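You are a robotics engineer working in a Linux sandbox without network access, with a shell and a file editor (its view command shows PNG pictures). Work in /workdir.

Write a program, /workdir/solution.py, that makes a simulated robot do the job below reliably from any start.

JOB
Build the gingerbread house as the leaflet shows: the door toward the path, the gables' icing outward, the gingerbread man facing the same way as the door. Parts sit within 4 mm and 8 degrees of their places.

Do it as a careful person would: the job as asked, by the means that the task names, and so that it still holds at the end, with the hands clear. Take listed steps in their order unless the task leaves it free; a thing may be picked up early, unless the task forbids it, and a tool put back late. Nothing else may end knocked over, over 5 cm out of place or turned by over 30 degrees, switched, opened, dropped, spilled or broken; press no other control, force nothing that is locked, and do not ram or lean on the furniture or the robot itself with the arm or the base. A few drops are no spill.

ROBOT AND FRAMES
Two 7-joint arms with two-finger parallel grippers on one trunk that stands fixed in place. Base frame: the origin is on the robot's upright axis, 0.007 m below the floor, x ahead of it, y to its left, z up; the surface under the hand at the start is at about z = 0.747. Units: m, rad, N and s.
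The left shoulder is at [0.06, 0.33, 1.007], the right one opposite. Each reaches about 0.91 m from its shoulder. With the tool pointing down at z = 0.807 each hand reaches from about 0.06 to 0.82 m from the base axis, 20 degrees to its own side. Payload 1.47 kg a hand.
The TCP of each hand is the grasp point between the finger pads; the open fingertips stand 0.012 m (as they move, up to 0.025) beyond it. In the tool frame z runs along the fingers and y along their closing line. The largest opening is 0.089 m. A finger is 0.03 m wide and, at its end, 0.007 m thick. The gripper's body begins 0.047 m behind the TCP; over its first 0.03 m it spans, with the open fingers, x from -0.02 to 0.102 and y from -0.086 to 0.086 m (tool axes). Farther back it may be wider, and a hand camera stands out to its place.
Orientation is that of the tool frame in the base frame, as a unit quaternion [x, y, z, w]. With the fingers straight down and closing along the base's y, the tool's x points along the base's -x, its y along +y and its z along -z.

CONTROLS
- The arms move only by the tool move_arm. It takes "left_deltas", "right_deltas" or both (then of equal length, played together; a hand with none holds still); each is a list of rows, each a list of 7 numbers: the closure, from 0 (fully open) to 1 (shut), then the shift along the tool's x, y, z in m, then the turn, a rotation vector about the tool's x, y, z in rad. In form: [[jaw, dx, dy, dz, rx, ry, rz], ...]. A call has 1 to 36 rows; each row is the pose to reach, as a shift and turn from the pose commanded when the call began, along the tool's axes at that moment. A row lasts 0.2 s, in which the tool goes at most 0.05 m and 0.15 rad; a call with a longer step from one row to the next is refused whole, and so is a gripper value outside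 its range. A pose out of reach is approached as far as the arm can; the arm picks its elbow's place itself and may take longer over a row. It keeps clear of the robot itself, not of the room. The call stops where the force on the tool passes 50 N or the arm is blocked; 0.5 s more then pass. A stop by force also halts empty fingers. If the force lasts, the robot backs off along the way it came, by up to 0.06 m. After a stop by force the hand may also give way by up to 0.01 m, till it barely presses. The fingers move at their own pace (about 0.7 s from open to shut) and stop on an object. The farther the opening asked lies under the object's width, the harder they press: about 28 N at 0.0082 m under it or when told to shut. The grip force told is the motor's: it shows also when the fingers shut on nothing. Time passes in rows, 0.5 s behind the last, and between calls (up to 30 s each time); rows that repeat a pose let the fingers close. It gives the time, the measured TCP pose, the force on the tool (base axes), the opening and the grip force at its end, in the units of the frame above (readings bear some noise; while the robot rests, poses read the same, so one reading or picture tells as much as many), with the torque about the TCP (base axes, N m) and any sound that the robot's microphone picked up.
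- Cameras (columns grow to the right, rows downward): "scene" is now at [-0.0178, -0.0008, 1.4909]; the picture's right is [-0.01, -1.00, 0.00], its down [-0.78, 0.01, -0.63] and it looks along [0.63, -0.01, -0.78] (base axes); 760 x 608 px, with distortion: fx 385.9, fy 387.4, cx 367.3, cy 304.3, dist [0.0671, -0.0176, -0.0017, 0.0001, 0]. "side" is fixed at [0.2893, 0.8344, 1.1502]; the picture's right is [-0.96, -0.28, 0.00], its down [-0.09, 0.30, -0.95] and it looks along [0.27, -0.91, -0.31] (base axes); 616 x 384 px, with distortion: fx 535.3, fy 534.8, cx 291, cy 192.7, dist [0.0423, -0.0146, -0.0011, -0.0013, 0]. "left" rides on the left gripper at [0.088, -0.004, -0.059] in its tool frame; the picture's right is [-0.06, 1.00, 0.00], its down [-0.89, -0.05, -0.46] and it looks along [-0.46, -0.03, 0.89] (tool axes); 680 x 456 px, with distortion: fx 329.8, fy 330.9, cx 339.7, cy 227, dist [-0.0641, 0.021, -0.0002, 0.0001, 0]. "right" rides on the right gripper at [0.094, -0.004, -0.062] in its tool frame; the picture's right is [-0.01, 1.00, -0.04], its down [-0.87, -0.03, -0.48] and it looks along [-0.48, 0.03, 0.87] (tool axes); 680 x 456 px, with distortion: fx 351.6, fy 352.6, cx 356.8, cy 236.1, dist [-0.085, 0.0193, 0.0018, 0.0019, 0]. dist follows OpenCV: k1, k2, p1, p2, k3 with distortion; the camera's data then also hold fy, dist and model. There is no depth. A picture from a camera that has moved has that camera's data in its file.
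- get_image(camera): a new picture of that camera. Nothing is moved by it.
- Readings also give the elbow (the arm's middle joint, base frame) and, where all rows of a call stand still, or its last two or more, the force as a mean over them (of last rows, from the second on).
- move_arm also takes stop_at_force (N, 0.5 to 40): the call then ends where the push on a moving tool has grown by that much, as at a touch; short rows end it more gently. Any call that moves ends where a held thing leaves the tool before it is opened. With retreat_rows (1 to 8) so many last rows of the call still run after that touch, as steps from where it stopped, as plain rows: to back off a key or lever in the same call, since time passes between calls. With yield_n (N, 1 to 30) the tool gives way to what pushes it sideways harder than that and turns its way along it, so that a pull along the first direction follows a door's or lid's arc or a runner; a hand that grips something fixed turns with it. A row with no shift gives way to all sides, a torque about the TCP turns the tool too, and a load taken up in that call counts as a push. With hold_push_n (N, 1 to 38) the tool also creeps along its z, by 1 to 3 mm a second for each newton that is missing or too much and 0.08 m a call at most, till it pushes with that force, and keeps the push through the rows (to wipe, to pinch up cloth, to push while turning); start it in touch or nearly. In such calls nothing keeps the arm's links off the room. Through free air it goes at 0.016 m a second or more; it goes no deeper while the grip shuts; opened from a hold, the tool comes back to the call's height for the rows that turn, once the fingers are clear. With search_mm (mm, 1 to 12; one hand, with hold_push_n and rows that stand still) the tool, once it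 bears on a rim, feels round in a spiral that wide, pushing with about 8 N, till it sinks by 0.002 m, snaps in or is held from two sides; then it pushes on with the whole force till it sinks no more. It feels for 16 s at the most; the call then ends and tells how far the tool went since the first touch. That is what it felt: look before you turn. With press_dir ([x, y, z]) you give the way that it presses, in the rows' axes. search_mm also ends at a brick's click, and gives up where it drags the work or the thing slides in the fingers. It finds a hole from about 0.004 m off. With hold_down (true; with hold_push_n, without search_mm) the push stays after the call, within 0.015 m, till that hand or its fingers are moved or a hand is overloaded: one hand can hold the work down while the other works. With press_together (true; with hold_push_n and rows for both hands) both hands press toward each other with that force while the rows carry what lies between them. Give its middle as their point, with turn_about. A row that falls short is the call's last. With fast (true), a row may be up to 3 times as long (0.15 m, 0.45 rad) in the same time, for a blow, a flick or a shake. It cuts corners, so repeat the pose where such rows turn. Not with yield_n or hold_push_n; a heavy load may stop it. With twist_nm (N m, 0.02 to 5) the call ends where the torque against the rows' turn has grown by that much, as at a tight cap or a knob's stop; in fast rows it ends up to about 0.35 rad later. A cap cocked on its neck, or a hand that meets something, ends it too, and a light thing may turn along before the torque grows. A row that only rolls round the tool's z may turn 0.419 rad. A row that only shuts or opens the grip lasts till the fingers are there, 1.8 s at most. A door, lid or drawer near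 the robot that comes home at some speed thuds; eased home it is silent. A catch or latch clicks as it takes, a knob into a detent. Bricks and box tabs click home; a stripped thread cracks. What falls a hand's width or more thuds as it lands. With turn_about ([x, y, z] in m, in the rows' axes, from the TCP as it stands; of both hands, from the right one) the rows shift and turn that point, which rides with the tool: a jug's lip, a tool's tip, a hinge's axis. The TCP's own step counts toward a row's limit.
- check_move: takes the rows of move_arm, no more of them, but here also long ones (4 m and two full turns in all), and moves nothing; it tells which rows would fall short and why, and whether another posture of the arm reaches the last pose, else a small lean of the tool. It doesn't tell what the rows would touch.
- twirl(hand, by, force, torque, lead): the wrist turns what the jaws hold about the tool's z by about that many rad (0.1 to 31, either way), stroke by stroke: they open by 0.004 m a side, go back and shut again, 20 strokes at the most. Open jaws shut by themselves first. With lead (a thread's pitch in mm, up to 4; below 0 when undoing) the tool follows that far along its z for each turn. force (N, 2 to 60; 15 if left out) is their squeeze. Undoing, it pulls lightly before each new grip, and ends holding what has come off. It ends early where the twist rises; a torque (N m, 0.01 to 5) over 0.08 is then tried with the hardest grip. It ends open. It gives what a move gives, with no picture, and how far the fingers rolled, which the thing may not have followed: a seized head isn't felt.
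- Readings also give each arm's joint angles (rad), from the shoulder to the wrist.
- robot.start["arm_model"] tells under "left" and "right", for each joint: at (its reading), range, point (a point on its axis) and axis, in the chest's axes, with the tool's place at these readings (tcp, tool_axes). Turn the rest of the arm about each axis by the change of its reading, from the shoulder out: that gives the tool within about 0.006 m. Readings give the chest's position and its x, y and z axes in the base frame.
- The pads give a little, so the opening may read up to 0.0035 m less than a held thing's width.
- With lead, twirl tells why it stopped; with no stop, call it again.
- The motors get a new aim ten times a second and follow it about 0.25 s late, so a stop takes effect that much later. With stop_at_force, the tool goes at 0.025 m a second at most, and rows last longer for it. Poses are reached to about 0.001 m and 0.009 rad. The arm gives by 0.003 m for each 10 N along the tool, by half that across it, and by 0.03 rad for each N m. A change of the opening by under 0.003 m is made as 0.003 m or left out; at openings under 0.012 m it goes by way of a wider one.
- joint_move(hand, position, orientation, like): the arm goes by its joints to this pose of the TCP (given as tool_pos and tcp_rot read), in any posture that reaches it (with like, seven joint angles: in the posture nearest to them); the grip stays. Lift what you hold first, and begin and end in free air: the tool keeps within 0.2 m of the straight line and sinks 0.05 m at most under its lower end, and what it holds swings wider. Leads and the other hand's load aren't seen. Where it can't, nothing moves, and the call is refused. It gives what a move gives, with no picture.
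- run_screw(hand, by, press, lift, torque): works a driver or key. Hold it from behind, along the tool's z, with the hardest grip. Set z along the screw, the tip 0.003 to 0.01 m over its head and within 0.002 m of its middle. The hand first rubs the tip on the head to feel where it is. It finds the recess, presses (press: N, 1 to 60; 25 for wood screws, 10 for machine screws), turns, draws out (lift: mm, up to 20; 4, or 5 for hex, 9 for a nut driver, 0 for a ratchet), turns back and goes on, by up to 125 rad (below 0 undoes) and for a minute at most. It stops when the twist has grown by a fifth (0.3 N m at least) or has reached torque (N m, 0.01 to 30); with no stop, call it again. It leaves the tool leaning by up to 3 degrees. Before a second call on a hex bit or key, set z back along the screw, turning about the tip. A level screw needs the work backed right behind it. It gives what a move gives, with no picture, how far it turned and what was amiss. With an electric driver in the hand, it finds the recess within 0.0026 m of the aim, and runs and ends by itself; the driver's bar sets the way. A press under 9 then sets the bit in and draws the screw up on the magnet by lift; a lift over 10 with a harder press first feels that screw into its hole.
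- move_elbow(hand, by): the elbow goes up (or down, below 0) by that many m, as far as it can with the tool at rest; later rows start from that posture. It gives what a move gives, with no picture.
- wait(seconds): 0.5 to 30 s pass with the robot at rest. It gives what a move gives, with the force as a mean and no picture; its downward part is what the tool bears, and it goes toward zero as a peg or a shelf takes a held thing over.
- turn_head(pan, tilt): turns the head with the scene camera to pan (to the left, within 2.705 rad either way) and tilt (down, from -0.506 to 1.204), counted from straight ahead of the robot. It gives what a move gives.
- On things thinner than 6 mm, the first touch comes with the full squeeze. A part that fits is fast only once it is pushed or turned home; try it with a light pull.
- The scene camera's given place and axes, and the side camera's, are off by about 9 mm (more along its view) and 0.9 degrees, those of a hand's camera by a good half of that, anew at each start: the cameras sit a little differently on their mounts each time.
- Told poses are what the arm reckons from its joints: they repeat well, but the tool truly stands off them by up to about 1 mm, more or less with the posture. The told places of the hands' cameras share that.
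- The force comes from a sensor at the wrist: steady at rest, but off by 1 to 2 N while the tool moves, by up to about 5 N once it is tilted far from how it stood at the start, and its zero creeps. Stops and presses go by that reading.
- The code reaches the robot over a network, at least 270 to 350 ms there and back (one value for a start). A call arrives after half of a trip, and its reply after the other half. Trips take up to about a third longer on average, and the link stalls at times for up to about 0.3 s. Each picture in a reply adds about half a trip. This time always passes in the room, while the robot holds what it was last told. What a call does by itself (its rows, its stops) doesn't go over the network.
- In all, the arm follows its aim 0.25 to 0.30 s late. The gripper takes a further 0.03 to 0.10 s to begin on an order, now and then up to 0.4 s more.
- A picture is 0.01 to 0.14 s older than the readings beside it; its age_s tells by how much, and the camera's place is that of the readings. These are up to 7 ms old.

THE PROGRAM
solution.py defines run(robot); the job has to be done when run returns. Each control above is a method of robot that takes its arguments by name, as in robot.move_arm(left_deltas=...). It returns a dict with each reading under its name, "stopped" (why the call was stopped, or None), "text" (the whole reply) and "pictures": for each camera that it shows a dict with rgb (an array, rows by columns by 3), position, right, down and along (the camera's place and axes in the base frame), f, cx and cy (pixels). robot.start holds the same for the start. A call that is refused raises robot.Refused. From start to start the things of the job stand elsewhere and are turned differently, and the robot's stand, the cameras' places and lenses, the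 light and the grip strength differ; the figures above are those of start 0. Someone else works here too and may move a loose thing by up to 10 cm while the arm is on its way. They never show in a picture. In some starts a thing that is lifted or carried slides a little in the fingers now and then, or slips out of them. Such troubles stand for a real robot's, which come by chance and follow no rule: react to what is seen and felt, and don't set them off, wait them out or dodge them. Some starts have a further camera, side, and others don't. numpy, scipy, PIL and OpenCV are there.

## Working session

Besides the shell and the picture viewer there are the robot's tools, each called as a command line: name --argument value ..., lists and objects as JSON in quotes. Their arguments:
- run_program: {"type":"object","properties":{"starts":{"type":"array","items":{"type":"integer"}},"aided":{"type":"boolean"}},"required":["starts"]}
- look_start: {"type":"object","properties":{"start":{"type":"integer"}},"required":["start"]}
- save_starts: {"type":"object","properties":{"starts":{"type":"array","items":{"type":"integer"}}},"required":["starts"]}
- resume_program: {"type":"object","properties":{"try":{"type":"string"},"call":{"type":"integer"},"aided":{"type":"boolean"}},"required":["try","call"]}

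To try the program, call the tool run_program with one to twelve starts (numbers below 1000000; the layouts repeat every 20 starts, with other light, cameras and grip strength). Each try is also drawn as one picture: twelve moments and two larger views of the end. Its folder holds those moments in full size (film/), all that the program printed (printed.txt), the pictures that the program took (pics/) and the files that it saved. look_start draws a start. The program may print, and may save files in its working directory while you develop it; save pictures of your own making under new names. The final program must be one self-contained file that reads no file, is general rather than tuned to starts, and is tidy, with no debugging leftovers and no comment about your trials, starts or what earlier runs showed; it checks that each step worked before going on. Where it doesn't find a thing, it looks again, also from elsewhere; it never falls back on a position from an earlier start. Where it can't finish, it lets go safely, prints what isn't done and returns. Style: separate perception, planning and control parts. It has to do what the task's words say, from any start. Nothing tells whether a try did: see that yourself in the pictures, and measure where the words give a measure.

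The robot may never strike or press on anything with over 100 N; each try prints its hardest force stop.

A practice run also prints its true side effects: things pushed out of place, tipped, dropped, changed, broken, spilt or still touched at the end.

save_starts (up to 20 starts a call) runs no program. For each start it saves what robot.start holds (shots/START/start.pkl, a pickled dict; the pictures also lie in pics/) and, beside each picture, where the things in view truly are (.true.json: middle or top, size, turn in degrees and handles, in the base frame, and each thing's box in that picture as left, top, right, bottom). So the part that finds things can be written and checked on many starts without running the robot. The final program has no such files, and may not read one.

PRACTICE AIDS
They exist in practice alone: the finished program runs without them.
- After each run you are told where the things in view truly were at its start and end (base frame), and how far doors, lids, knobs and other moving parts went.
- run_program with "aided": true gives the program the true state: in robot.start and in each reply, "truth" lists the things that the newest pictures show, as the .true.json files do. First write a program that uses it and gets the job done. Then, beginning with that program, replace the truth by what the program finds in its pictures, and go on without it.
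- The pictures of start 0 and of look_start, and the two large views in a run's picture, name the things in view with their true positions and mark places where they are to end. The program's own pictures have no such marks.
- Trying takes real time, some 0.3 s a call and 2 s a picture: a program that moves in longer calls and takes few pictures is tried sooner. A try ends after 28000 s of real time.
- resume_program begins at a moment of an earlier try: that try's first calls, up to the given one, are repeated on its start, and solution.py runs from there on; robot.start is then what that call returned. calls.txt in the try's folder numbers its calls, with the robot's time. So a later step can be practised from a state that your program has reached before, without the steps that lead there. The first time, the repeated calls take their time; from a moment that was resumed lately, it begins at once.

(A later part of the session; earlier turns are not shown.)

```bash
cd /workdir; ls runs/006_start1 runs/006_start1/film; head -60 runs/006_start1/printed.txt
```

```text
runs/006_start1:
calls.txt
film
film.png
log.pkl
pics
printed.txt
solution.py

runs/006_start1/film:
00_0s.png
01_24s.png
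02_43s.png
03_70s.png
04_86s.png
05_113s.png
06_134s.png
07_162s.png
08_190s.png
09_238s.png
10_287s.png
11_354s.png
t21 left park err [-0.3 -0.1 -0.3] [4. 0. 4.] f [ 0.2  0.  -0.1] w 0.0889 0.1 q [ 0.8 -0.9 -0.8  2.3 -0.6  1.6 -1.9]  
t24 right park err [-0.1 -0.4  0.2] [-3.  2.  2.] f [0.2 0.3 0. ] w 0.0889 0.1 q [ 0.2 -0.6 -0.4  2.3 -0.2  1.4 -2.2]  
===== door gable
plan 0.0 (0, 0, 0)
t28 left to part err [0.3 0.1 0.4] [-2. -3. -4.] f [-0.2  0.2  0.2] w 0.0241 0.0 q [ 0.9 -0.3 -0.8  2.4 -0.2  1.  -1.1]  
t30 left hover err [0.1 0.2 0.3] [-2. -3. -4.] f [-0.2  0.   0.1] w 0.0238 0.0 q [ 0.9 -0.2 -0.8  2.4 -0.2  0.9 -1.1]  
t31 left hover err [-0.1  0.1 -0. ] [-2. -3. -4.] f [ 0.   0.  -0.1] w 0.0238 0.0 q [ 0.9 -0.2 -0.8  2.4 -0.2  0.9 -1.1]  
t32 left down err [-0.5  1.  -0.2] [-2. -3. -4.] f [-0.1  0.2  0.6] w 0.0238 0.0 q [ 0.9 -0.1 -0.8  2.5 -0.2  0.8 -1.2]  
t34 left grip  err [-0.4  0.3 -0.3] [-2. -3. -4.] f [-0.1  0.2  0.3] w 0.0072 28.0 q [ 0.9 -0.1 -0.8  2.5 -0.2  0.8 -1.2]  
t36 left lift err [-0.3  0.1 -0.2] [-2. -3. -4.] f [-0.1  0.1 -0.5] w 0.0072 27.6 q [ 0.9 -0.2 -0.8  2.4 -0.2  0.9 -1.1]  
   INHAND [-0.  0. -1.] tilt 0 exp 0 dyaw 0
t43 left carry err [ 0.   0.5 -0.1] [-1. -2.  2.] f [ 0.   0.5 -0.9] w 0.0068 28.4 q [ 0.7  0.1 -0.1  2.1  0.   0.9  2.3]  
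   INHAND [-1.  1. -1.] tilt 0 exp 0 dyaw 0
t46 left above err [-0.9  0.2 -1.1] [3. 0. 2.] f [-0.2 -0.1 -0.6] w 0.0068 27.6 q [ 0.7  0.1 -0.1  2.2  0.   0.9  2.3]  
t48 left in err [ 0.3 -0.4  6.1] [ 0. -3.  2.] f [-0.1 -0.6  0.1] w 0.0068 28.2 q [ 0.7  0.1 -0.1  2.2  0.   0.8  2.3] stopped in row 7 (left hand): the force on the tool changed by as much as was asked; the commanded pose now lies on the row's line, as far along as the tool got 
t50 left grip open err [-0.3  1.  -0.1] [ 0. -0.  0.] f [-0.1  0.   0.1] w 0.0241 0.0 q [ 0.7  0.1 -0.1  2.2  0.   0.8  2.3]  
t52 left out err [-0.5  0.8  0.2] [-0. -0.  0.] f [-0.3 -0.3  0.1] w 0.0241 0.0 q [ 0.7  0.1 -0.1  2.1  0.   1.   2.3]  
   PLACED [-1. -1. -0.] tilt 0 yaw 1.0
===== window gable
plan 0.0 (0, 0, 0)
t58 left to part err [-1.3  1.3  0.4] [-2. -3. -4.] f [-0.4 -0.1  0. ] w 0.0241 0.1 q [ 0.5  0.  -0.4  2.2 -0.   1.  -1.3]  
t60 left hover err [-0.9  0.6  0.6] [-2. -3. -4.] f [-0.3 -0.1 -0.1] w 0.0241 0.0 q [ 0.5  0.  -0.4  2.2  0.   0.9 -1.3]  
t61 left hover err [-1.1  0.7  0.7] [-2. -3. -4.] f [-0.4  0.4  0. ] w 0.0241 0.0 q [ 0.5  0.  -0.4  2.2  0.   0.9 -1.3]  
t63 left down err [-0.9  0.6  1.1] [-2. -3. -4.] f [-0.3 -0.1 -0.2] w 0.0241 0.0 q [ 0.4  0.1 -0.4  2.3  0.1  0.8 -1.4]  
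t64 left grip  err [-1.   0.6  1.1] [ 0. -3. -4.] f [ 0.2  0.  -0.3] w 0.0072 28.2 q [ 0.4  0.1 -0.4  2.3  0.1  0.8 -1.4]  
t66 left lift err [-0.9  0.8  1. ] [-1. -2. -4.] f [-0.2  0.1 -0.7] w 0.0068 27.5 q [ 0.4  0.  -0.4  2.2  0.   0.9 -1.3]  
   INHAND [-1. -0. -0.] tilt 0 exp 0 dyaw 0
t70 left carry err [-0.7  0.6 -0.2] [ 2. -1. -3.] f [-0.2  0.3 -0.7] w 0.0068 27.9 q [ 0.7  0.3 -0.3  1.8  0.1  1.  -1. ]  
   INHAND [-2.  0. -1.] tilt 0 exp 0 dyaw 0
t73 left above err [-0.7  1.3 -0.6] [-1. -2. -5.] f [-0.1  0.1 -0.7] w 0.0068 27.9 q [ 0.7  0.4 -0.3  1.8  0.1  1.  -1. ]  
t75 left in err [-0.3  1.  -0.1] [ 2. -1. -3.] f [-0.5  0.  -0.6] w 0.0068 27.7 q [ 0.7  0.4 -0.3  1.9  0.1  0.9 -1. ]  
t77 left seat err [-0.5  1.   3.1] [-1. -2. -3.] f [-0.4 -0.1  0.4] w 0.0068 28.0 q [ 0.7  0.4 -0.3  1.9  0.1  0.9 -1. ] stopped in row 7 (left hand): the force on the tool changed by as much as was asked; the commanded pose now lies on the row's line, as far along as the tool got 
t79 left grip open err [0.1 0.  0. ] [-0.  0.  0.] f [-0.3 -0.2  0. ] w 0.0241 0.1 q [ 0.7  0.4 -0.3  1.9  0.1  0.9 -1. ]  
t80 left out err [-0.1 -0.   0.3] [ 3.  0. -0.] f [-0.3  0.3 -0.4] w 0.0241 0.1 q [ 0.7  0.3 -0.3  1.8  0.1  1.  -1. ]  
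   PLACED [ 0. -0. -0.] tilt 0 yaw 180.0
===== side wall
plan 0.05 (0, 0, 180)
t84 left to part err [-0.6  0.4  0.6] [-6. -1.  2.] f [-0.5  0.  -0.3] w 0.0241 0.1 q [ 0.5 -0.6 -0.4  2.8 -0.3  0.9 -1. ]  
t86 left hover err [-0.3  0.3  0.1] [-4. -2.  2.] f [-0.4  0.1  0. ] w 0.0241 0.1 q [ 0.5 -0.5 -0.4  2.8 -0.3  0.9 -1. ]  
t87 left hover err [-0.1  0.   0.4] [-1. -2.  2.] f [-0.1  0.2  0. ] w 0.0241 0.0 q [ 0.5 -0.5 -0.4  2.8 -0.3  0.9 -1. ]  
t88 left down err [-0.1  0.4 -0.3] [-4. -2.  2.] f [-0.5  0.1  0.1] w 0.0241 0.1 q [ 0.5 -0.4 -0.4  2.9 -0.3  0.7 -1. ]  
t90 left grip  err [ 0.   0.4 -0.1] [-1. -2.  2.] f [-0.3  0.2  0.4] w 0.0068 28.0 q [ 0.5 -0.4 -0.4  2.9 -0.3  0.7 -1. ]  
t92 left lift err [0.2 0.5 0.3] [-1. -2.  2.] f [ 0.   0.4 -0.9] w 0.0068 27.7 q [ 0.5 -0.5 -0.4  2.8 -0.3  0.8 -1. ]  
   INHAND [-0. -0. -0.] tilt 0 exp 0 dyaw 0
t98 left carry err [-0.3 -0.4  0.3] [-0.  2.  6.] f [-0.3  0.  -0.3] w 0.0068 27.6 q [ 0.5  0.2 -0.   2.1  0.   0.9  0.6]  
   INHAND [-0.  0. -1.] tilt 0 exp 0 dyaw 0
t100 left above err [-0.5 -0.1  0.1] [-0.  2.  6.] f [-0.4  0.1 -0.4] w 0.0068 27.6 q [ 0.5  0.2 -0.   2.1  0.   0.8  0.6]  
t103 left in err [-0.6 -0.3 -0.1] [-0.  2.  6.] f [-0.1 -0.4 -0.5] w 0.0068 28.2 q [ 0.5  0.2 -0.   2.2  0.   0.7  0.6]  
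t105 left seat err [-0.2 -0.3  2.1] [0. 0. 6.] f [-0.3  0.4  0.4] w 0.0068 28.1 q [ 0.5  0.2 -0.   2.2  0.   0.7  0.6] stopped in row 7 (left hand): the force on the tool changed by as much as was asked; the commanded pose now lies on the row's line, as far along as the tool got 
t106 left grip open err [-0.1  0.   0. ] [2. 0. 0.] f [-0.3  0.2 -0.3] w 0.0241 0.1 q [ 0.5  0.2 -0.   2.2  0.   0.7  0.6]  
t108 left out err [-0.3  0.4  0.2] [ 0.  0. -0.] f [-0.2  0.  -0.5] w 0.0241 0.1 q [ 0.5  0.2 -0.   2.1  0.   0.9  0.6]  
   PLACED [-0. -0.  0.] tilt 0 yaw -90.0
===== side wall
plan 0.0 (0, 0, 0)
t113 left to part err [-0.9  0.1  0.4] [ 1. -6. -4.] f [-0.2  0.  -0.2] w 0.0241 0.0 q [ 0.4 -0.4 -0.3  2.6 -0.2  0.9 -1.1]  
t115 left hover err [-0.4 -0.4  0. ] [ 1. -6. -4.] f [-0.4  0.2 -0.2] w 0.0241 0.0 q [ 0.4 -0.3 -0.3  2.7 -0.1  0.8 -1.1]  
t116 left hover err [-0.5 -0.3  0.4] [ 3. -2. -4.] f [-0.3  0.  -0.2] w 0.0241 0.1 q [ 0.4 -0.3 -0.3  2.7 -0.1  0.8 -1.1]  
t118 left down err [-0.6 -0.2  0.8] [ 1. -6. -4.] f [-0.1  0.2  0. ] w 0.0241 0.0 q [ 0.4 -0.2 -0.3  2.7 -0.1  0.6 -1.1]  
t119 left grip  err [-1.1  0.   0. ] [ 3. -2. -4.] f [-0.2  0.2  0. ] w 0.0068 27.2 q [ 0.4 -0.2 -0.3  2.7 -0.1  0.6 -1.1]  
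t121 left lift err [-1.  -0.1  0.8] [ 3. -2. -4.] f [-0.5 -0.2 -0.8] w 0.0068 28.2 q [ 0.4 -0.3 -0.3  2.7 -0.1  0.8 -1.1]  
```

```bash
cd /workdir; for s in 1 2 3 4 6 7 8 10 11 13 17 19; do echo "#### $s"; python3 - <<E
import re
cur='';out=[]
for l in open('runs/006_start$s/printed.txt'):
    l=l.rstrip()
    if l.startswith('====='):
        if cur: print(cur)
        cur=l[6:].replace('gingerbread ','').replace('peppermint ','')
    elif l.startswith('plan'): cur+=' '+l[5:].replace(' ','')
    elif 'INHAND' in l: cur+=' |'+re.sub(r'\s+',' ',l.replace('INHAND','').replace('.','').replace('tilt ','t').replace('exp ','e').replace('dyaw ','y'))
    elif 'PLACED' in l: cur+=' |P'+re.sub(r'\s+',' ',l.replace('PLACED','').replace('. ',' '))
    elif 'MOVED' in l: cur+=' |MOVED'
    elif 'LOST' in l: cur+=' |LOST'
    elif 'NOT SEEN' in l: cur+=' |NS'
    elif 'heard' in l: cur+=' |HEARD('+l.split()[2]+')'
    elif 'out of reach' in l: cur+=' |OOR'
print(cur)
E
done
```

```text
#### 1
door gable 0.0(0,0,0) | [-0 0 -1] t0 e0 y0 | [-1 1 -1] t0 e0 y0 |P [-1 -1 -0.] tilt 0 yaw 1.0
window gable 0.0(0,0,0) | [-1 -0 -0] t0 e0 y0 | [-2 0 -1] t0 e0 y0 |P [ 0 -0 -0.] tilt 0 yaw 180.0
side wall 0.05(0,0,180) | [-0 -0 -0] t0 e0 y0 | [-0 0 -1] t0 e0 y0 |P [-0 -0 0.] tilt 0 yaw -90.0
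side wall 0.0(0,0,0) | [-1 -1 -1] t0 e0 y0 | [-1 2 -0] t0 e0 y1 |P [-0 -0 0.] tilt 0 yaw 90.0
roof panel 0.54(0,-35,0) | [ 5 4 -13] t0 e3 y0 | [ -18 -285 -121] t0 e32 y145 |LOST
roof panel 0.54(0,-18,0) | [-0 0 -1] t0 e0 y0 | [-1 -0 0] t35 e35 y0 |P [ 0 0 -1.] tilt 35 yaw 0.0
chimney 0.0(0,0,0) | [-0 -0 -0] t0 e0 y0 | [-0 -1 -0] t0 e0 y0 |HEARD(grip) |P [-13 1 -96.] tilt 89 yaw -4.0
man 2.03(180,0,0) | [-3 -1 -1] t0 e0 y0 | [-3 -0 -1] t0 e0 y0 |P [ 1 -0 0.] tilt 0 yaw 0.0
tree 1.18(0,0,0) | [-2 0 -1] t0 e0 y0 | [-2 1 -1] t0 e0 y0 |P [-0 -1 0.] tilt 0 yaw 0.0
stick 0.0(90,0,0) | [-0 -0 -0] t0 e0 y0 | [ 1 -0 -0] t1 e1 y0 |P [ 1 -1 -0.] tilt 0 yaw -90.0
stick 0.0(0,0,0) | [-0 -1 -1] t1 e0 y0 | [ 1 0 -0] t0 e0 y0 |P [ 0 0 -0.] tilt 0 yaw 1.0
#### 2
door gable 0.0(0,0,0) | [-0 0 -0] t0 e0 y0 | [-1 -0 -4] t0 e0 y0 |P [ 0 -0 -0.] tilt 0 yaw 0.0
window gable 17.09(0,30,0) | [-1 1 -1] t0 e0 y0 | [ -6 46 -145] t0 e0 y2 |LOST
side wall 0.41(0,15,180) | [ 0 -0 -1] t0 e0 y0 | [-1 1 -1] t0 e1 y0 |P [ 1 -0 0.] tilt 0 yaw 270.0
side wall 0.41(0,15,180) | [ 0 0 -0] t0 e0 y0 | [-1 -0 -1] t0 e0 y0 |P [-1 -2 0.] tilt 0 yaw 270.0
roof panel 101.78(0,-35,0) | [-1 1 0] t0 e0 y0 |OOR | [-1 0 -0] t29 e30 y0 |OOR |OOR
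#### 3
door gable 0.0(0,0,0) | [ 0 -0 0] t0 e0 y0 | [-0 0 0] t0 e0 y0 |P [-0 -0 1.] tilt 0 yaw 0.0
window gable 0.0(0,0,0) | [ 0 -0 -0] t0 e0 y0 | [-0 -1 0] t0 e1 y0 |P [-1 -2 1.] tilt 0 yaw 180.0
side wall 0.0(0,0,0) | [ 1 -0 0] t0 e0 y0 | [-1 0 1] t0 e0 y0 |P [1 1 0.] tilt 0 yaw 90.0
side wall 0.0(0,0,0) | [-0 0 0] t0 e0 y0 | [ 7 2 -5] t18 e2 y0 |P [-2 6 17.] tilt 27 yaw 90.0
roof panel 0.54(0,-18,0) | [2 1 0] t0 e0 y0 | [ 1 -1 -2] t35 e35 y0 |P [ 31 10 -64.] tilt 5 yaw 181.0
roof panel 0.54(0,-18,0) | [0 1 1] t0 e0 y0 | [-0 -1 1] t35 e35 y0 |P [-14 1 -36.] tilt 44 yaw -10.0
chimney 0.0(0,0,0) | [ 0 -1 -0] t0 e0 y0 | [-1 -0 1] t0 e0 y0 |P [-23 8 -71.] tilt 42 yaw 3.0
man 1.08(180,0,0) | [ 0 -0 -1] t0 e0 y0 |HEARD(carry) | [ 20 136 -203] t82 e0 y-113 |LOST
tree 0.14(0,0,0) | [ 0 -0 0] t0 e0 y0 | [ 1 -0 0] t0 e0 y0 |P [-51 -20 -37.] tilt 100 yaw 231.0
stick 0.0(0,0,0) | [-0 0 -0] t0 e0 y-1 | [-0 -1 0] t1 e0 y-1 |P [-0 1 1.] tilt 0 yaw -1.0
stick 0.0(0,0,0) | [-0 0 1] t0 e0 y0 | [-0 -0 1] t0 e0 y1 |P [0 1 1.] tilt 0 yaw 1.0
#### 4
door gable 0.41(0,-15,0) | [ 0 -1 -0] t0 e0 y0 | [ 1 2 -1] t0 e0 y0 |P [-0 -0 -0.] tilt 0 yaw 0.0
window gable 7.06(0,30,0) | [ 0 0 -1] t0 e0 y0 |OOR | [ 0 -0 -0] t0 e0 y0 |P [ 0 -3 -0.] tilt 2 yaw 180.0
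side wall 0.41(0,15,180) | [-0 0 -1] t0 e0 y0 |HEARD(carry) | [ 32 47 -202] t90 e2 y-40 |LOST
side wall 1.61(0,-30,0) | [1 1 0] t0 e0 y0 | [1 1 0] t3 e2 y0 |P [-2 2 18.] tilt 31 yaw 90.0
roof panel 3.45(0,-35,0) | [ 0 -0 -1] t0 e0 y0 | [ 0 -1 -1] t31 e35 y0 |MOVED |P [ 4 -1 -37.] tilt 35 yaw 180.0
roof panel 0.54(0,-18,0) | [ 2 0 -0] t0 e0 y0 | [-1 -1 -3] t35 e35 y0 |P [-10 8 -31.] tilt 46 yaw -9.0
chimney
man 39.85(180,0,0) | [ 0 -0 -0] t1 e0 y0 |HEARD(carry) | [ 103 11 -205] t98 e0 y-136 |LOST
tree 0.0(0,0,0) | [-0 -1 -1] t0 e0 y0 | [ 1 0 -0] t1 e0 y0 |P [-43 -32 -35.] tilt 102 yaw 270.0
stick 0.0(0,0,0) | [ 0 -0 -1] t0 e0 y0 | [-0 -1 -1] t1 e1 y1 |P [ 2 -1 -0.] tilt 1 yaw 5.0
stick 0.0(0,0,0) | [1 0 0] t0 e0 y-1 | [ 1 -1 1] t1 e0 y0 |P [-22 -8 -12.] tilt 111 yaw 228.0
#### 6
door gable 0.0(0,0,0) | [0 0 1] t0 e0 y0 | [ 0 0 -0] t0 e0 y0 |P [ 0 -0 1.] tilt 0 yaw 0.0
window gable 0.41(0,15,0) | [0 1 0] t0 e0 y0 | [0 0 1] t1 e1 y0 |P [-0 0 1.] tilt 0 yaw 180.0
side wall 0.0(0,0,180) | [1 0 0] t0 e0 y0 | [ 4 -0 -2] t9 e0 y0 |P [-0 2 0.] tilt 0 yaw 269.0
side wall 0.0(0,0,180) | [ 2 -0 -0] t0 e0 y0 | [2 1 0] t0 e0 y0 |MOVED |P [-1 -1 0.] tilt 0 yaw 270.0
roof panel 0.54(180,-18,180) | [-0 1 1] t0 e0 y0 | [1 0 1] t34 e34 y0 |P [-83 16 -80.] tilt 10 yaw 77.0
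roof panel 0.54(0,-18,0) | [1 1 0] t0 e0 y0 |HEARD(carry) | [ 6 -31 -204] t1 e17 y9 |LOST
chimney 1.05(0,0,0) | [-0 -0 1] t0 e0 y0 | [1 0 1] t1 e1 y0 |P [ -8 -8 -91.] tilt 0 yaw 9.0
man 0.0(180,0,0) | [ 2 0 -0] t0 e0 y0 | [-0 2 0] t0 e0 y0 |P [-1 -1 0.] tilt 0 yaw 0.0
tree 0.0(0,0,0) | [-0 0 1] t1 e0 y0 | [2 2 0] t1 e1 y0 |P [ 6 -0 7.] tilt 19 yaw 0.0
stick -0.0(0,0,0) | [0 1 1] t0 e0 y0 | [-2 -1 -0] t0 e1 y15 |P [-0 1 1.] tilt 0 yaw 13.0
stick 0.0(0,0,0) | [2 1 1] t1 e0 y0 | [-1 -0 1] t0 e1 y0 |P [-0 -0 1.] tilt 0 yaw -2.0
#### 7
door gable 0.0(0,0,0) | [-0 0 -0] t0 e0 y0 |HEARD(carry) | [ -2 22 -140] t0 e0 y-12 |LOST
window gable 0.69(0,15,0) | [-0 -1 0] t0 e0 y0 | [-1 -1 1] t0 e0 y0 |P [ 1 -1 1.] tilt 0 yaw 180.0
side wall 0.0(0,0,180) | [-0 -0 0] t0 e0 y0 | [ 3 -0 2] t12 e2 y0 |P [ 5 -6 1.] tilt 9 yaw 269.0
side wall 0.41(0,15,180) | [-1 0 1] t0 e0 y0 | [1 1 1] t5 e2 y-1 |P [-4 -5 0.] tilt 0 yaw 270.0
roof panel 0.54(0,-35,0) | [ 1 -1 1] t0 e0 y0 | [ 1 -0 1] t35 e35 y0 |MOVED |P [-89 -10 -81.] tilt 1 yaw 92.0
roof panel 0.54(0,-18,0) | [0 0 1] t0 e0 y1 | [ 0 -0 -0] t32 e35 y3 |P [ 78 -8 -79.] tilt 10 yaw 84.0
chimney 0.0(180,0,0) | [-0 -0 0] t0 e0 y0 | [ 1 -0 1] t0 e0 y0 |HEARD(grip) |P [ -1 -1 -91.] tilt 0 yaw 1.0
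man 0.0(180,0,0) | [ 1 1 -30] t1 e0 y0 | [-146 401 -51] t0 e0 y-175 |LOST
tree 0.0(0,0,0) | [0 1 0] t0 e0 y0 | [-1 -0 -0] t0 e0 y0 |P [ 0 -0 0.] tilt 0 yaw 0.0
stick 0.0(0,0,0) | [0 1 1] t0 e0 y0 |HEARD(carry) | [ -28 -36 -206] t90 e0 y-101 |LOST
stick 0.0(90,0,0) | [ 0 -1 1] t0 e0 y0 | [1 0 0] t1 e0 y1 |P [0 1 1.] tilt 0 yaw 271.0
#### 8
door gable -0.0(180,0,0) | [ 0 -1 -0] t0 e0 y0 | [-0 -0 0] t0 e0 y1 |P [ 0 -0 1.] tilt 0 yaw 0.0
window gable -0.0(0,0,0) | [ 0 -0 0] t0 e0 y0 | [-0 -0 -1] t0 e0 y0 |P [-0 -1 1.] tilt 0 yaw -180.0
side wall -0.0(0,0,0) | [ 1 0 -0] t0 e0 y0 | [1 1 0] t0 e0 y0 |P [1 0 0.] tilt 0 yaw 90.0
side wall -0.0(0,0,0) | [ 0 1 -0] t0 e0 y0 | [-0 2 1] t8 e2 y-1 |P [-4 1 28.] tilt 27 yaw 90.0
roof panel 0.54(0,-18,0) | [-1 -1 -0] t0 e0 y0 | [-0 1 0] t35 e35 y1 |P [-4 -3 -9.] tilt 35 yaw -169.0
roof panel 1.6(180,35,0) | [0 1 0] t0 e0 y0 | [-1 1 -1] t33 e35 y-3 |P [-16 -0 -37.] tilt 32 yaw 1.0
chimney 0.0(0,0,180) | [1 0 1] t1 e0 y0 | [1 1 1] t0 e0 y0 |P [ 6 35 -76.] tilt 82 yaw 89.0
man 0.0(180,0,0) | [-0 0 1] t0 e0 y0 | [0 0 0] t0 e0 y0 |P [-1 0 0.] tilt 0 yaw 0.0
tree 0.0(0,0,0) | [ 1 0 -0] t0 e0 y0 | [ 0 -1 0] t0 e0 y0 |P [-36 -32 -33.] tilt 90 yaw -115.0
stick 1.89(0,0,0) | [1 2 1] t3 e0 y-3 | [-0 -2 0] t3 e1 y-3 |P [0 0 1.] tilt 0 yaw -4.0
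stick 2.77(0,0,0) | [-0 2 1] t1 e0 y0 | [ 1 -2 0] t0 e1 y-14 |P [ 1 -0 1.] tilt 0 yaw -10.0
#### 10
door gable 0.41(0,-15,0) | [ 0 0 -1] t0 e0 y0 | [-0 1 -1] t0 e0 y0 |P [-0 -0 -0.] tilt 0 yaw 0.0
window gable 1.61(0,30,0) | [-0 -0 0] t0 e0 y0 | [-1 0 -0] t0 e0 y0 |P [ 0 -1 -0.] tilt 0 yaw 180.0
side wall 0.41(0,-15,0) | [-0 -0 0] t1 e0 y0 | [1 1 2] t9 e2 y1 |P [ 2 -0 19.] tilt 33 yaw 89.0
side wall 1.61(0,-30,0) | [-1 -0 -0] t0 e0 y0 | [-1 0 0] t0 e0 y0 |P [-0 -1 0.] tilt 0 yaw 89.0
roof panel 25.92(0,-35,0) | [ 1 0 -0] t0 e0 y0 |OOR | [1 0 0] t34 e34 y-1 |P [-0 0 -0.] tilt 35 yaw 179.0
roof panel 2.69(0,-18,0) |OOR | [ 1 1 -0] t0 e0 y0 | [-1 1 1] t35 e35 y0 |P [ 0 1 -0.] tilt 35 yaw 0.0
chimney 19.7(0,0,0) | [-1 0 -0] t0 e0 y0 |OOR | [1 1 0] t0 e0 y0 |P [1 1 2.] tilt 0 yaw 0.0
man |OOR 56.62(180,0,0) | [ 0 -0 -1] t0 e0 y0 |OOR | [-1 0 0] t1 e1 y0 |OOR |OOR
#### 11
door gable 0.0(0,0,0) | [-0 -0 -0] t0 e0 y0 | [-0 1 -1] t0 e0 y0 |P [-1 -0 1.] tilt 0 yaw 0.0
window gable 0.0(0,0,0) | [-1 -0 0] t0 e0 y0 | [ 0 0 -0] t0 e0 y0 |P [ 0 -1 1.] tilt 0 yaw 180.0
side wall 0.0(0,0,180) | [ 0 0 -1] t0 e0 y0 | [-1 0 -1] t1 e1 y0 |P [1 0 0.] tilt 0 yaw 270.0
side wall 0.0(0,0,180) | [ 0 -0 0] t0 e0 y0 | [0 1 0] t0 e0 y0 |P [-1 1 0.] tilt 0 yaw 270.0
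roof panel 0.54(180,-35,180) | [ 0 -1 0] t0 e0 y0 | [-1 1 0] t35 e35 y0 |P [-1 -0 -0.] tilt 35 yaw 0.0
roof panel 0.54(0,-18,0) | [ 0 0 -0] t0 e0 y0 | [-0 -0 -1] t35 e35 y0 |P [ 1 1 -0.] tilt 35 yaw 0.0
chimney 1.34(0,0,0) | [ 2 -1 0] t0 e0 y0 | [-0 -0 1] t1 e0 y0 |P [1 1 2.] tilt 0 yaw 0.0
man 0.0(180,0,0) | [1 0 0] t0 e0 y0 | [ 1 0 -1] t0 e0 y0 |P [ -0 -34 -23.] tilt 102 yaw 0.0
tree 0.0(0,0,0) | [-1 0 1] t1 e0 y0 | [-2 0 0] t0 e0 y0 |P [-0 1 0.] tilt 0 yaw 0.0
stick 0.0(0,0,0) | [-1 -1 0] t1 e0 y0 | [ 0 -0 1] t1 e0 y0 |P [-0 1 1.] tilt 0 yaw 0.0
stick -0.0(0,0,0) | [-1 -2 -0] t0 e0 y1 | [ 2 -0 -0] t0 e0 y1 |P [-0 1 -0.] tilt 0 yaw 1.0
#### 13
door gable 0.0(0,0,0) | [ 0 1 -0] t0 e0 y0 | [-0 0 2] t0 e0 y0 |P [-0 -0 1.] tilt 0 yaw 0.0
window gable 0.41(0,15,0) | [-0 -1 0] t0 e0 y0 | [1 1 1] t0 e0 y0 |P [ 0 -1 1.] tilt 0 yaw 180.0
side wall 0.0(0,0,180) | [2 0 1] t0 e0 y0 | [-0 2 -0] t0 e0 y0 |P [1 1 0.] tilt 0 yaw 270.0
side wall 0.0(0,0,180) | [ 1 1 -0] t0 e0 y0 | [2 0 1] t7 e2 y0 |P [ 34 1 -23.] tilt 102 yaw 270.0
roof panel 43.09(180,-35,180) | [-0 -0 -0] t0 e0 y0 |OOR | [-0 0 -1] t36 e36 y-1 |OOR |OOR |P [-1 -2 -0.] tilt 35 yaw 0.0
roof panel 0.54(0,-18,0) |OOR | [ 1 -0 1] t0 e0 y0 | [-1 0 1] t35 e35 y0 |P [ 0 0 -0.] tilt 35 yaw 0.0
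chimney 13.18(0,0,0) | [ 1 -0 0] t0 e0 y0 |OOR | [0 0 1] t0 e0 y0 |P [-0 1 3.] tilt 0 yaw 0.0
man |OOR 0.0(180,0,0) | [ 1 -0 1] t1 e0 y0 |OOR
#### 17
door gable 0.0(180,0,0) | [ 0 -0 0] t0 e0 y0 | [ 0 -0 1] t0 e0 y0 |P [ 0 -1 1.] tilt 0 yaw 0.0
window gable 0.0(0,0,0) | [ 0 -0 0] t0 e0 y0 | [ 1 -1 -0] t0 e0 y0 |P [ 0 -1 1.] tilt 0 yaw 180.0
side wall 0.0(0,0,0) | [ 1 -0 0] t0 e0 y0 | [0 0 0] t0 e0 y0 |P [ 1 -0 0.] tilt 0 yaw 90.0
side wall 0.0(0,0,0) | [ 1 -0 0] t0 e0 y0 | [-0 -0 -0] t0 e0 y0 |P [-0 -1 0.] tilt 0 yaw 90.0
roof panel 0.54(0,-18,0) | [-0 0 1] t0 e0 y0 | [-1 -0 0] t35 e35 y0 |P [ 0 2 -0.] tilt 35 yaw 180.0
roof panel 0.54(0,-35,0) | [ 0 -0 0] t0 e0 y0 | [-2 2 0] t35 e35 y0 |P [ 1 2 -0.] tilt 35 yaw 0.0
chimney 0.0(0,0,0) | [-0 -0 0] t0 e0 y1 | [0 1 1] t0 e0 y0 |P [-1 1 3.] tilt 1 yaw 0.0
man 3.65(180,0,0) | [2 1 0] t0 e0 y0 |OOR | [ 1 -3 -1] t1 e0 y-1 |P [0 0 0.] tilt 0 yaw 0.0
tree 0.42(0,0,0) | [ 1 0 -0] t1 e0 y0 | [-0 -1 0] t0 e1 y0 |P [-0 1 0.] tilt 0 yaw 0.0
stick 0.06(0,0,0) | [-2 1 1] t0 e0 y0 | [-1 2 1] t1 e1 y-1 |P [ 26 -5 -12.] tilt 109 yaw 131.0
stick 1.18(0,0,0) | [2 0 1] t1 e0 y0 | [-1 -1 1] t1 e0 y0 |P [ 1 -0 1.] tilt 0 yaw -2.0
#### 19
door gable 0.0(0,0,0) | [-1 1 0] t0 e0 y0 | [-2 0 0] t0 e0 y0 |P [ 0 -1 -0.] tilt 0 yaw 0.0
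window gable 0.5(0,-15,0) | [-2 -0 -0] t0 e0 y0 | [-1 -1 -1] t1 e0 y0 |P [ 1 -0 -0.] tilt 0 yaw 180.0
side wall 0.41(0,-15,0) | [-1 0 -1] t0 e0 y0 | [-2 0 -2] t0 e0 y0 |P [ 1 -0 0.] tilt 0 yaw 90.0
side wall 0.0(0,0,180) | [-2 -0 0] t0 e0 y0 | [-3 0 -1] t0 e0 y0 |P [-1 0 0.] tilt 1 yaw 270.0
roof panel 0.54(0,35,180) | [-0 -0 -0] t0 e0 y0 | [-0 0 -1] t35 e35 y0 |P [ 1 -2 -0.] tilt 35 yaw 0.0
roof panel 0.54(0,-18,0) | [-0 0 -0] t0 e0 y0 | [ 1 0 -0] t35 e35 y0 |P [ 1 -2 -0.] tilt 35 yaw 0.0
chimney 0.0(0,0,0) | [ 1 -0 -0] t0 e0 y0 | [-1 0 -0] t0 e1 y0 |P [0 1 2.] tilt 0 yaw 0.0
man 0.0(180,0,0) |MOVED | [-1 -0 -1] t0 e0 y0 | [-1 -0 -1] t0 e0 y0 |P [ 1 -1 0.] tilt 0 yaw 0.0
tree 1.55(0,0,0) | [-1 -0 -1] t0 e0 y0 | [-2 0 -0] t0 e1 y0 |P [ 1 -0 0.] tilt 0 yaw 0.0
stick 0.0(0,0,0) | [ 1 -1 0] t0 e0 y-1 | [-1 1 0] t0 e0 y0 |P [ 0 -0 -0.] tilt 0 yaw -1.0
stick 0.0(0,0,0) | [-0 0 -1] t1 e0 y0 | [ 0 -1 -0] t0 e0 y0 |P [ 0 -1 -0.] tilt 0 yaw 2.0
```

```bash
cd /workdir; sh() { awk -v pat="$2" -v n="$3" '/^=====/{on=0; if(index($0,pat)){c++; if(c==n)on=1}} on' runs/006_start$1/printed.txt | sed 's/: the force on the tool changed.*//; s/q \[[^]]*\]//' | cut -c1-220; }; sh 3 tree 1; sh 11 man 1; sh 8 tree 1;  sh 3 "side wall" 2; sh 13 "side wall" 2; sh 1 roof 1
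```

```text
===== gingerbread tree
plan 0.14 (0, 0, 0)
t253 left to part err [-0.5  0.2 -0.2] [ 1. -1.  1.] f [ 0.5 -0.2  0.5] w 0.0242 0.2   
t255 left hover err [ 0.1  0.3 -0.4] [ 3. -3.  1.] f [ 0.4 -0.1 -0.3] w 0.0242 0.2   
t256 left hover err [-0.1  0.5 -0.2] [ 3. -3.  1.] f [0.7 0.1 0.2] w 0.0242 0.1   
t258 left down err [-0.4  0.  -0.2] [ 3. -3.  1.] f [0.5 0.  0.1] w 0.0242 0.1   
t259 left grip  err [-0.5  0.  -0.1] [ 3. -3.  1.] f [ 0.6  0.1 -0.2] w 0.0066 27.5   
t261 left lift err [-0.6  0.3  0.4] [ 3. -3.  1.] f [ 0.7 -0.2 -0.1] w 0.0066 27.6   
   INHAND [ 0. -0.  0.] tilt 0 exp 0 dyaw 0
t269 left carry err [ 0.7 -0.4  1.9] [-0.  3. -5.] f [-0.6  1.8  3.7] w 0.0066 27.4   
   INHAND [ 1. -0.  0.] tilt 0 exp 0 dyaw 0
t271 left above err [ 1.3 -0.2 30. ] [-1. -2. -8.] f [0.  0.7 2.9] w 0.0066 28.0  stopped in row 1 (left hand)
t273 left in err [ 1.   0.4 47.5] [-3. -3.  2.] f [0.1 0.8 2.6] w 0.0066 27.3  stopped in row 3 (left hand)
t274 left grip open err [-0.9  0.1  0.1] [ 1.  2. -0.] f [ 0.3  0.  -0.3] w 0.0242 0.0   
t276 left out err [-0.6 -0.4 -0.1] [-0.  0.  0.] f [ 0.6  0.5 -0.5] w 0.0242 0.1   
   PLACED [-51. -20. -37.] tilt 100 yaw 231.0
===== gingerbread man
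t227 right park err [-0.6 -0.4  1.9] [ 1. -3. -2.] f [ 0.4 -0.2 -0.1] w 0.046 0.1   
plan 0.0 (180, 0, 0)
t229 left to part err [ 0.2 -0.2 -1.4] [ 2.  1. -4.] f [-0.2  0.2 -0.1] w 0.0236 0.0   
t231 left hover err [ 0.  -0.1 -0.7] [ 3.  3. -4.] f [0.3 0.1 0.2] w 0.0236 0.0   
t232 left hover err [ 0.2  0.2 -1.5] [ 3.  3. -4.] f [-0.2  0.1 -0.3] w 0.0236 0.0   
t234 left down err [ 1.1  0.3 -1.1] [ 2.  1. -4.] f [ 0.  -0.1  0. ] w 0.0236 0.0   
t235 left grip  err [ 0.8  0.3 -1.3] [ 3.  3. -4.] f [ 0.1  0.  -0.2] w 0.0076 27.9   
t237 left lift err [ 0.9  0.1 -1.4] [ 3.  3. -4.] f [ 0.   0.2 -0.5] w 0.0079 27.9   
   INHAND [1. 0. 0.] tilt 0 exp 0 dyaw 0
t242 left carry err [ 2.2  0.4 -0.7] [ 8. -1. -2.] f [-0.3  0.1  0.5] w 0.0079 27.5   
   INHAND [ 1.  0. -1.] tilt 0 exp 0 dyaw 0
t245 left above err [ 2.2  0.7 -0.8] [ 7. -2. -2.] f [-0.4  0.  -0.3] w 0.0079 28.0   
t247 left in err [ 3.4 -0.3  6.5] [ 7.  1. -2.] f [-0.2  0.1  0.1] w 0.0079 27.4  stopped in row 7 (left hand)
t248 left grip open err [-0.4  1.   0.1] [-0.  0. -0.] f [-0.2 -0.2 -0.2] w 0.024 0.1   
t250 left out err [-0.5  0.7  0.3] [-0.  0. -0.] f [ 0.1  0.1 -0.2] w 0.024 0.1   
   PLACED [ -0. -34. -23.] tilt 102 yaw 0.0
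===== gingerbread tree
plan 0.0 (0, 0, 0)
t252 left to part err [0.3 1.2 0.6] [ 1. -3.  7.] f [ 0.   0.  -0.2] w 0.0241 0.1   
t253 left hover err [0.  2.1 0.1] [ 1. -3.  7.] f [ 0.1  0.  -0.1] w 0.0241 0.0   
t255 left hover err [0.2 1.5 0.4] [ 1. -3.  7.] f [0.3 0.1 0.1] w 0.0241 0.1   
t256 left down err [0.4 1.6 0.2] [ 1. -3.  7.] f [-0.3  0.2 -0.4] w 0.0241 0.0   
t258 left grip  err [0.4 1.6 0.4] [ 1. -3.  7.] f [-0.4  0.3 -0.4] w 0.0073 27.7   
t260 left lift err [0.6 2.2 0.6] [ 1. -3.  7.] f [ 0.2  0.2 -0.4] w 0.0073 28.0   
   INHAND [ 1.  0. -0.] tilt 0 exp 0 dyaw 0
t266 left carry err [-0.6  0.3  1.3] [ 2. -2.  5.] f [-1.4 -0.2  2.6] w 0.0073 28.1   
   INHAND [ 0. -1.  0.] tilt 0 exp 0 dyaw 0
t268 left above err [-0.6 -0.3 28.9] [ 6. -8.  7.] f [-0.7 -0.3  1.4] w 0.0073 28.0  stopped in row 1 (left hand)
t270 left in err [-0.8  0.5 46.7] [  1. -10.   9.] f [-0.4 -0.2  0.7] w 0.0067 27.9  stopped in row 3 (left hand)
t271 left grip open err [0.1 1.1 0.1] [-2.  8.  0.] f [ 0.2  0.5 -0.1] w 0.0241 0.2   
t273 left out err [ 0.3  0.4 -0.1] [-0.  8.  0.] f [ 0.1  0.3 -0.5] w 0.0241 0.0   
   PLACED [-36. -32. -33.] tilt 90 yaw -115.0
===== side wall
plan 0.0 (0, 0, 0)
t97 left to part err [ 0.1  0.1 -0.1] [-1. -2.  1.] f [ 0.2 -0.3  0. ] w 0.0238 0.0   
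t99 left hover err [-0.3 -0.3  0.7] [-3. -0.  4.] f [ 0.8 -0.1  0.1] w 0.0238 0.0   
t100 left hover err [-0.6  0.   0.1] [-3. -0.  4.] f [ 0.8 -0.4 -0.2] w 0.0238 0.1   
t102 left down err [-0.7  0.2 -0.1] [-3. -0.  1.] f [0.4 0.  0. ] w 0.0238 0.1   
t103 left grip  err [-0.9  0.3  0. ] [0. 0. 4.] f [ 0.5 -0.1  0.3] w 0.0074 28.1   
t105 left lift err [-0.6  0.1  0.6] [0. 0. 4.] f [ 0.6  0.  -0.8] w 0.0074 28.2   
   INHAND [-0.  0.  0.] tilt 0 exp 0 dyaw 0
time: 110.9
left_tool_pos: [0.5185, -0.0532, 0.8823]
left_tcp_rot: [-0.081, 0.997, -0.01, 0.011]
left_wrist_force: [1.4, -4.7, 7.1]
left_ft_torque: [-0.17, -0.4, -0.25]
left_width: 0.0074
left_gripper_force: 28.5
left_joint angles: [0.742, 0.483, -0.054, 1.644, 0.028, 0.984, -2.3]
left_elbow: [0.1968, 0.2091, 1.2421]
right_tool_pos: [0.3598, -0.4501, 1.0506]
right_tcp_rot: [0.5, 0.866, 0.001, 0.001]
right_wrist_force: [-0.2, -0.1, 0.1]
right_ft_torque: [0.03, -0.01, 0.0]
right_width: 0.0889
right_gripper_force: 0.2
right_joint angles: [0.546, -0.733, -0.658, 2.272, -0.422, 1.492, -2.037]
right_elbow: [-0.0649, -0.4429, 1.2519]
left joints allow a turn about the tool's z of: [0.873, -5.934]
chest position: [-0.0, -0.0, 1.0071]
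chest axes: [[1.0, 0.0, 0.0002], [0.0, 1.0, 0.0001], [-0.0002, -0.0001, 1.0]]
head pan, tilt: [-0.103, 1.014]
t111 left carry err [ 0.8 -5.3  6.8] [ 22. -20.  12.] f [ 1.4 -4.7  7.1] w 0.0074 28.5   
   INHAND [ 7.  2. -5.] tilt 18 exp 2 dyaw 0
t115 left above err [-5.7  0.5 -3.4] [-14.  21.  -8.] f [-1.5 -0.5  1.3] w 0.007 27.6  stopped in row 3 (left hand)
t116 left in err [-4.   1.1 14.6] [-10.  17.  -8.] f [-0.3 -0.7  0.7] w 0.007 28.4  stopped in row 3 (left hand)
t118 left grip open err [-1.  -0.1 -0.8] [-0.  0.  0.] f [ 0.8 -0.2 -0.1] w 0.0246 0.0   
t119 left out err [-0.7  0.3 -0.6] [-0. -0. -0.] f [ 0.4 -0.5 -0.3] w 0.0246 0.1   
   PLACED [-2.  6. 17.] tilt 27 yaw 90.0
===== side wall
plan 0.0 (0, 0, 180)
t105 left to part err [ 0.4  0.2 -0.7] [ 2.  3. -2.] f [-0.4  0.   0.1] w 0.0237 0.1   
t107 left hover err [ 0.7  0.  -0.1] [-0.  3.  1.] f [-0.4 -0.3  0. ] w 0.0237 0.1   
t108 left hover err [ 1.1 -0.1 -0.4] [-0.  3.  1.] f [-0.2 -0.2 -0.1] w 0.0237 0.0   
t110 left down err [ 1.5  0.  -1.5] [-0.  3.  1.] f [0.  0.2 0. ] w 0.0237 0.0   
t111 left grip  err [ 1.   0.  -0.4] [-2.  4.  4.] f [-1.3 -0.2  2.1] w 0.0081 28.1   
t113 left lift err [0.8 0.4 0. ] [-0.  3.  1.] f [ 0.1  0.1 -0.5] w 0.0075 28.3   
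   INHAND [ 1.  1. -0.] tilt 0 exp 0 dyaw 0
time: 118.3
left_tool_pos: [0.6288, 0.0014, 0.8774]
left_tcp_rot: [0.999, -0.025, 0.016, 0.011]
left_wrist_force: [-2.0, -5.6, 11.4]
left_ft_torque: [-0.38, -0.43, -0.27]
left_width: 0.0081
left_gripper_force: 27.8
left_joint angles: [0.168, 0.771, 0.536, 1.295, -0.4, 1.143, 0.679]
left_elbow: [0.289, 0.2639, 1.186]
right_tool_pos: [0.3596, -0.45, 1.0495]
right_tcp_rot: [0.499, 0.867, 0.001, 0.0]
right_wrist_force: [-0.1, 0.0, 0.0]
right_ft_torque: [0.0, 0.0, 0.0]
right_width: 0.0888
right_gripper_force: 0.1
right_joint angles: [0.276, -0.627, -0.49, 2.288, -0.281, 1.426, -2.185]
right_elbow: [-0.0621, -0.39, 1.272]
left joints allow a turn about the tool's z of: [4.014, -2.618]
chest position: [-0.0002, -0.0002, 1.0069]
chest axes: [[1.0, -0.0001, 0.0003], [0.0001, 1.0, 0.0001], [-0.0003, -0.0001, 1.0]]
head pan, tilt: [0.082, 0.941]
t118 left carry err [ 0.5 -7.5 10.9] [-21.  32.  15.] f [-2.  -5.6 11.4] w 0.0081 27.8   
   INHAND [2. 0. 1.] tilt 7 exp 2 dyaw 0
t122 left above err [-2.5  4.8 -0.1] [ 16. -22.  -7.] f [-3.1  0.4  2.8] w 0.0075 28.2  stopped in row 3 (left hand)
t123 left in err [-1.5  4.9 17.9] [ 14. -16.  -3.] f [-2.2 -0.3  1.3] w 0.0075 27.5  stopped in row 3 (left hand)
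t125 left grip open err [ 1.   1.4 -0.9] [ 0.  2. -0.] f [-0.1 -0.2  0. ] w 0.0237 0.1   
t126 left out err [ 0.4  1.  -0.1] [-2.  2.  0.] f [-0.1 -0.1 -0.2] w 0.0237 0.0   
   PLACED [ 34.   1. -23.] tilt 102 yaw 270.0
===== roof panel
t142 left park err [-1.8 -0.2  0. ] [ 2.  4. -0.] f [ 0.1 -0.2 -0.2] w 0.0241 0.1   
plan 0.54 (0, -35, 0)
t149 right to part err [0.  0.2 0.3] [ 1. -4.  3.] f [ 0.3 -0.1 -0.4] w 0.0338 0.0   
t150 right hover err [-0.2  0.2  0.6] [-1. -3. -5.] f [ 0.3  0.  -0.1] w 0.0338 0.0   
t152 right hover err [-0.3  0.3  0.6] [-0.  0. -3.] f [ 0.5 -0.1 -0.1] w 0.0338 0.0   
time: 153.2
left_tool_pos: [0.358, 0.45, 1.05]
left_tcp_rot: [-0.5, 0.866, -0.001, 0.0]
left_wrist_force: [-0.5, 0.1, -0.2]
left_ft_torque: [-0.02, -0.07, 0.0]
left_width: 0.0241
left_gripper_force: 0.0
left_joint angles: [0.286, -0.634, -0.497, 2.288, -0.286, 1.433, -2.178]
left_elbow: [-0.0639, 0.393, 1.27]
right_tool_pos: [0.3428, -0.1958, 0.8048]
right_tcp_rot: [0.938, -0.216, -0.264, -0.065]
right_wrist_force: [1.8, -0.6, 15.1]
right_ft_torque: [-0.89, -1.5, 0.08]
right_width: 0.0338
right_gripper_force: 0.0
right_joint angles: [0.016, 0.112, 0.209, 2.442, 0.367, 1.059, 0.422]
right_elbow: [0.143, -0.3182, 1.2921]
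right joints allow a turn about the tool's z of: [2.618, -3.491]
chest position: [-0.0001, 0.0001, 1.007]
chest axes: [[1.0, 0.0, 0.0002], [0.0, 1.0, -0.0001], [-0.0002, 0.0001, 1.0]]
head pan, tilt: [0.098, 0.857]
t153 right down err [ 6.6 -0.3  7.6] [ 7. 60. -3.] f [ 1.8 -0.6 15.1] w 0.0338 0.0   
t155 right grip  err [1.4 0.3 0.4] [-1. -2.  5.] f [ 3.4 -1.7 17.8] w 0.0 21.8   
t156 right lift err [ -5.5   0.2 -18.1] [ -6. -59.   4.] f [ 0.9  0.1 -0.1] w 0.0 22.9  stopped in row 3 (right hand): the held thing left the tool; the commanded pose is now the measured one 
   INHAND [  5.   4. -13.] tilt 0 exp 3 dyaw 0
t161 right carry err [-0.1 -0.  -0.7] [ 2. -1.  2.] f [ 0.6  0.1 -0.3] w 0.0 22.3   
   INHAND [ -18. -285. -121.] tilt 0 exp 32 dyaw 145
LOST
```

```bash
cd /workdir; grep -h MOVED runs/006_start*/printed.txt | python3 -c "
import sys,re
for l in sys.stdin:
    print(re.findall(r\"'name': '([^']*)'\",l)[0], re.findall(r\"'centre': (\[[^]]*\])\",l), re.findall(r\"'yaw': ([-0-9.]*)\",l))
"; grep -h -i "heard" runs/006_start*/printed.txt | sed 's/err.*w 0/w 0/; s/q \[[^]]*\]//' | cut -c1-260; grep -h LOST -B2 runs/006_start{1,2,7}/printed.txt | sed 's/q \[[^]]*\]//' | cut -c1-260
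```

```text
gingerbread man ['[0.445, 0.224, 0.787]', '[0.443, 0.224, 0.787]'] ['94.0', '94.0']
house base ['[0.627, -0.065, 0.759]', '[0.629, -0.065, 0.759]'] ['-92.0', '-92.0']
house base ['[0.492, -0.096, 0.76]', '[0.495, -0.096, 0.76]'] ['-101.0', '-102.0']
house base ['[0.542, -0.065, 0.758]', '[0.545, -0.063, 0.758]'] ['-101.0', '-101.0']
t216 right grip open w 0.0461 0.1   ['heard: thud']
t246 left carry w 0.0 20.8  stopped in row 11 (left hand): the held thing left the tool; the commanded pose is now the measured one ['heard: thud, thud']
t84 left carry w 0.0 23.2  stopped in row 18 (left hand): the held thing left the tool; the commanded pose is now the measured one ['heard: thud']
t200 left carry w 0.0 22.7  stopped in row 16 (left hand): the held thing left the tool; the commanded pose is now the measured one ['heard: thud']
t179 right carry w 0.0 22.8  stopped in row 9 (right hand): the held thing left the tool; the commanded pose is now the measured one ['heard: thud']
t20 left carry w 0.0 23.2  stopped in row 6 (left hand): the held thing left the tool; the commanded pose is now the measured one ['heard: thud']
t192 right grip open w 0.0464 0.1   ['heard: thud']
t282 right carry w 0.0 20.7  stopped in row 11 (right hand): the held thing left the tool; the commanded pose is now the measured one ['heard: thud']
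t161 right carry err [-0.1 -0.  -0.7] [ 2. -1.  2.] f [ 0.6  0.1 -0.3] w 0.0 22.3   
   INHAND [ -18. -285. -121.] tilt 0 exp 32 dyaw 145
LOST
--
t54 left carry err [-28.1 201.6  92.2] [  56.   -3. -113.] f [ 0.1 -0.8 -0.2] w 0.0 23.0  stopped in row 5 (left hand): the held thing left the tool; the commanded pose is now the measured one 
   INHAND [  -6.   46. -145.] tilt 0 exp 0 dyaw 2
LOST
--
t20 left carry err [-28.  224.4  90. ] [   4.   -4. 2875.] f [ 0.   0.  -0.2] w 0.0 23.2  stopped in row 6 (left hand): the held thing left the tool; the commanded pose is now the measured one ['heard: thud']
   INHAND [  -2.   22. -140.] tilt 0 exp 0 dyaw -12
LOST
--
t226 left carry err [ 0.8  0.6 -0.2] [ 1. -2. -2.] f [-0.3  0.2  0.4] w 0.0 22.7   
   INHAND [-146.  401.  -51.] tilt 0 exp 0 dyaw -175
LOST
--
t282 right carry err [ -48.6 -278.6  132.9] [   0.    0. 1471.] f [-0.2 -0.4  0.2] w 0.0 20.7  stopped in row 11 (right hand): the held thing left the tool; the commanded pose is now the measured one ['heard: thud']
   INHAND [ -28.  -36. -206.] tilt 90 exp 0 dyaw -101
LOST
```

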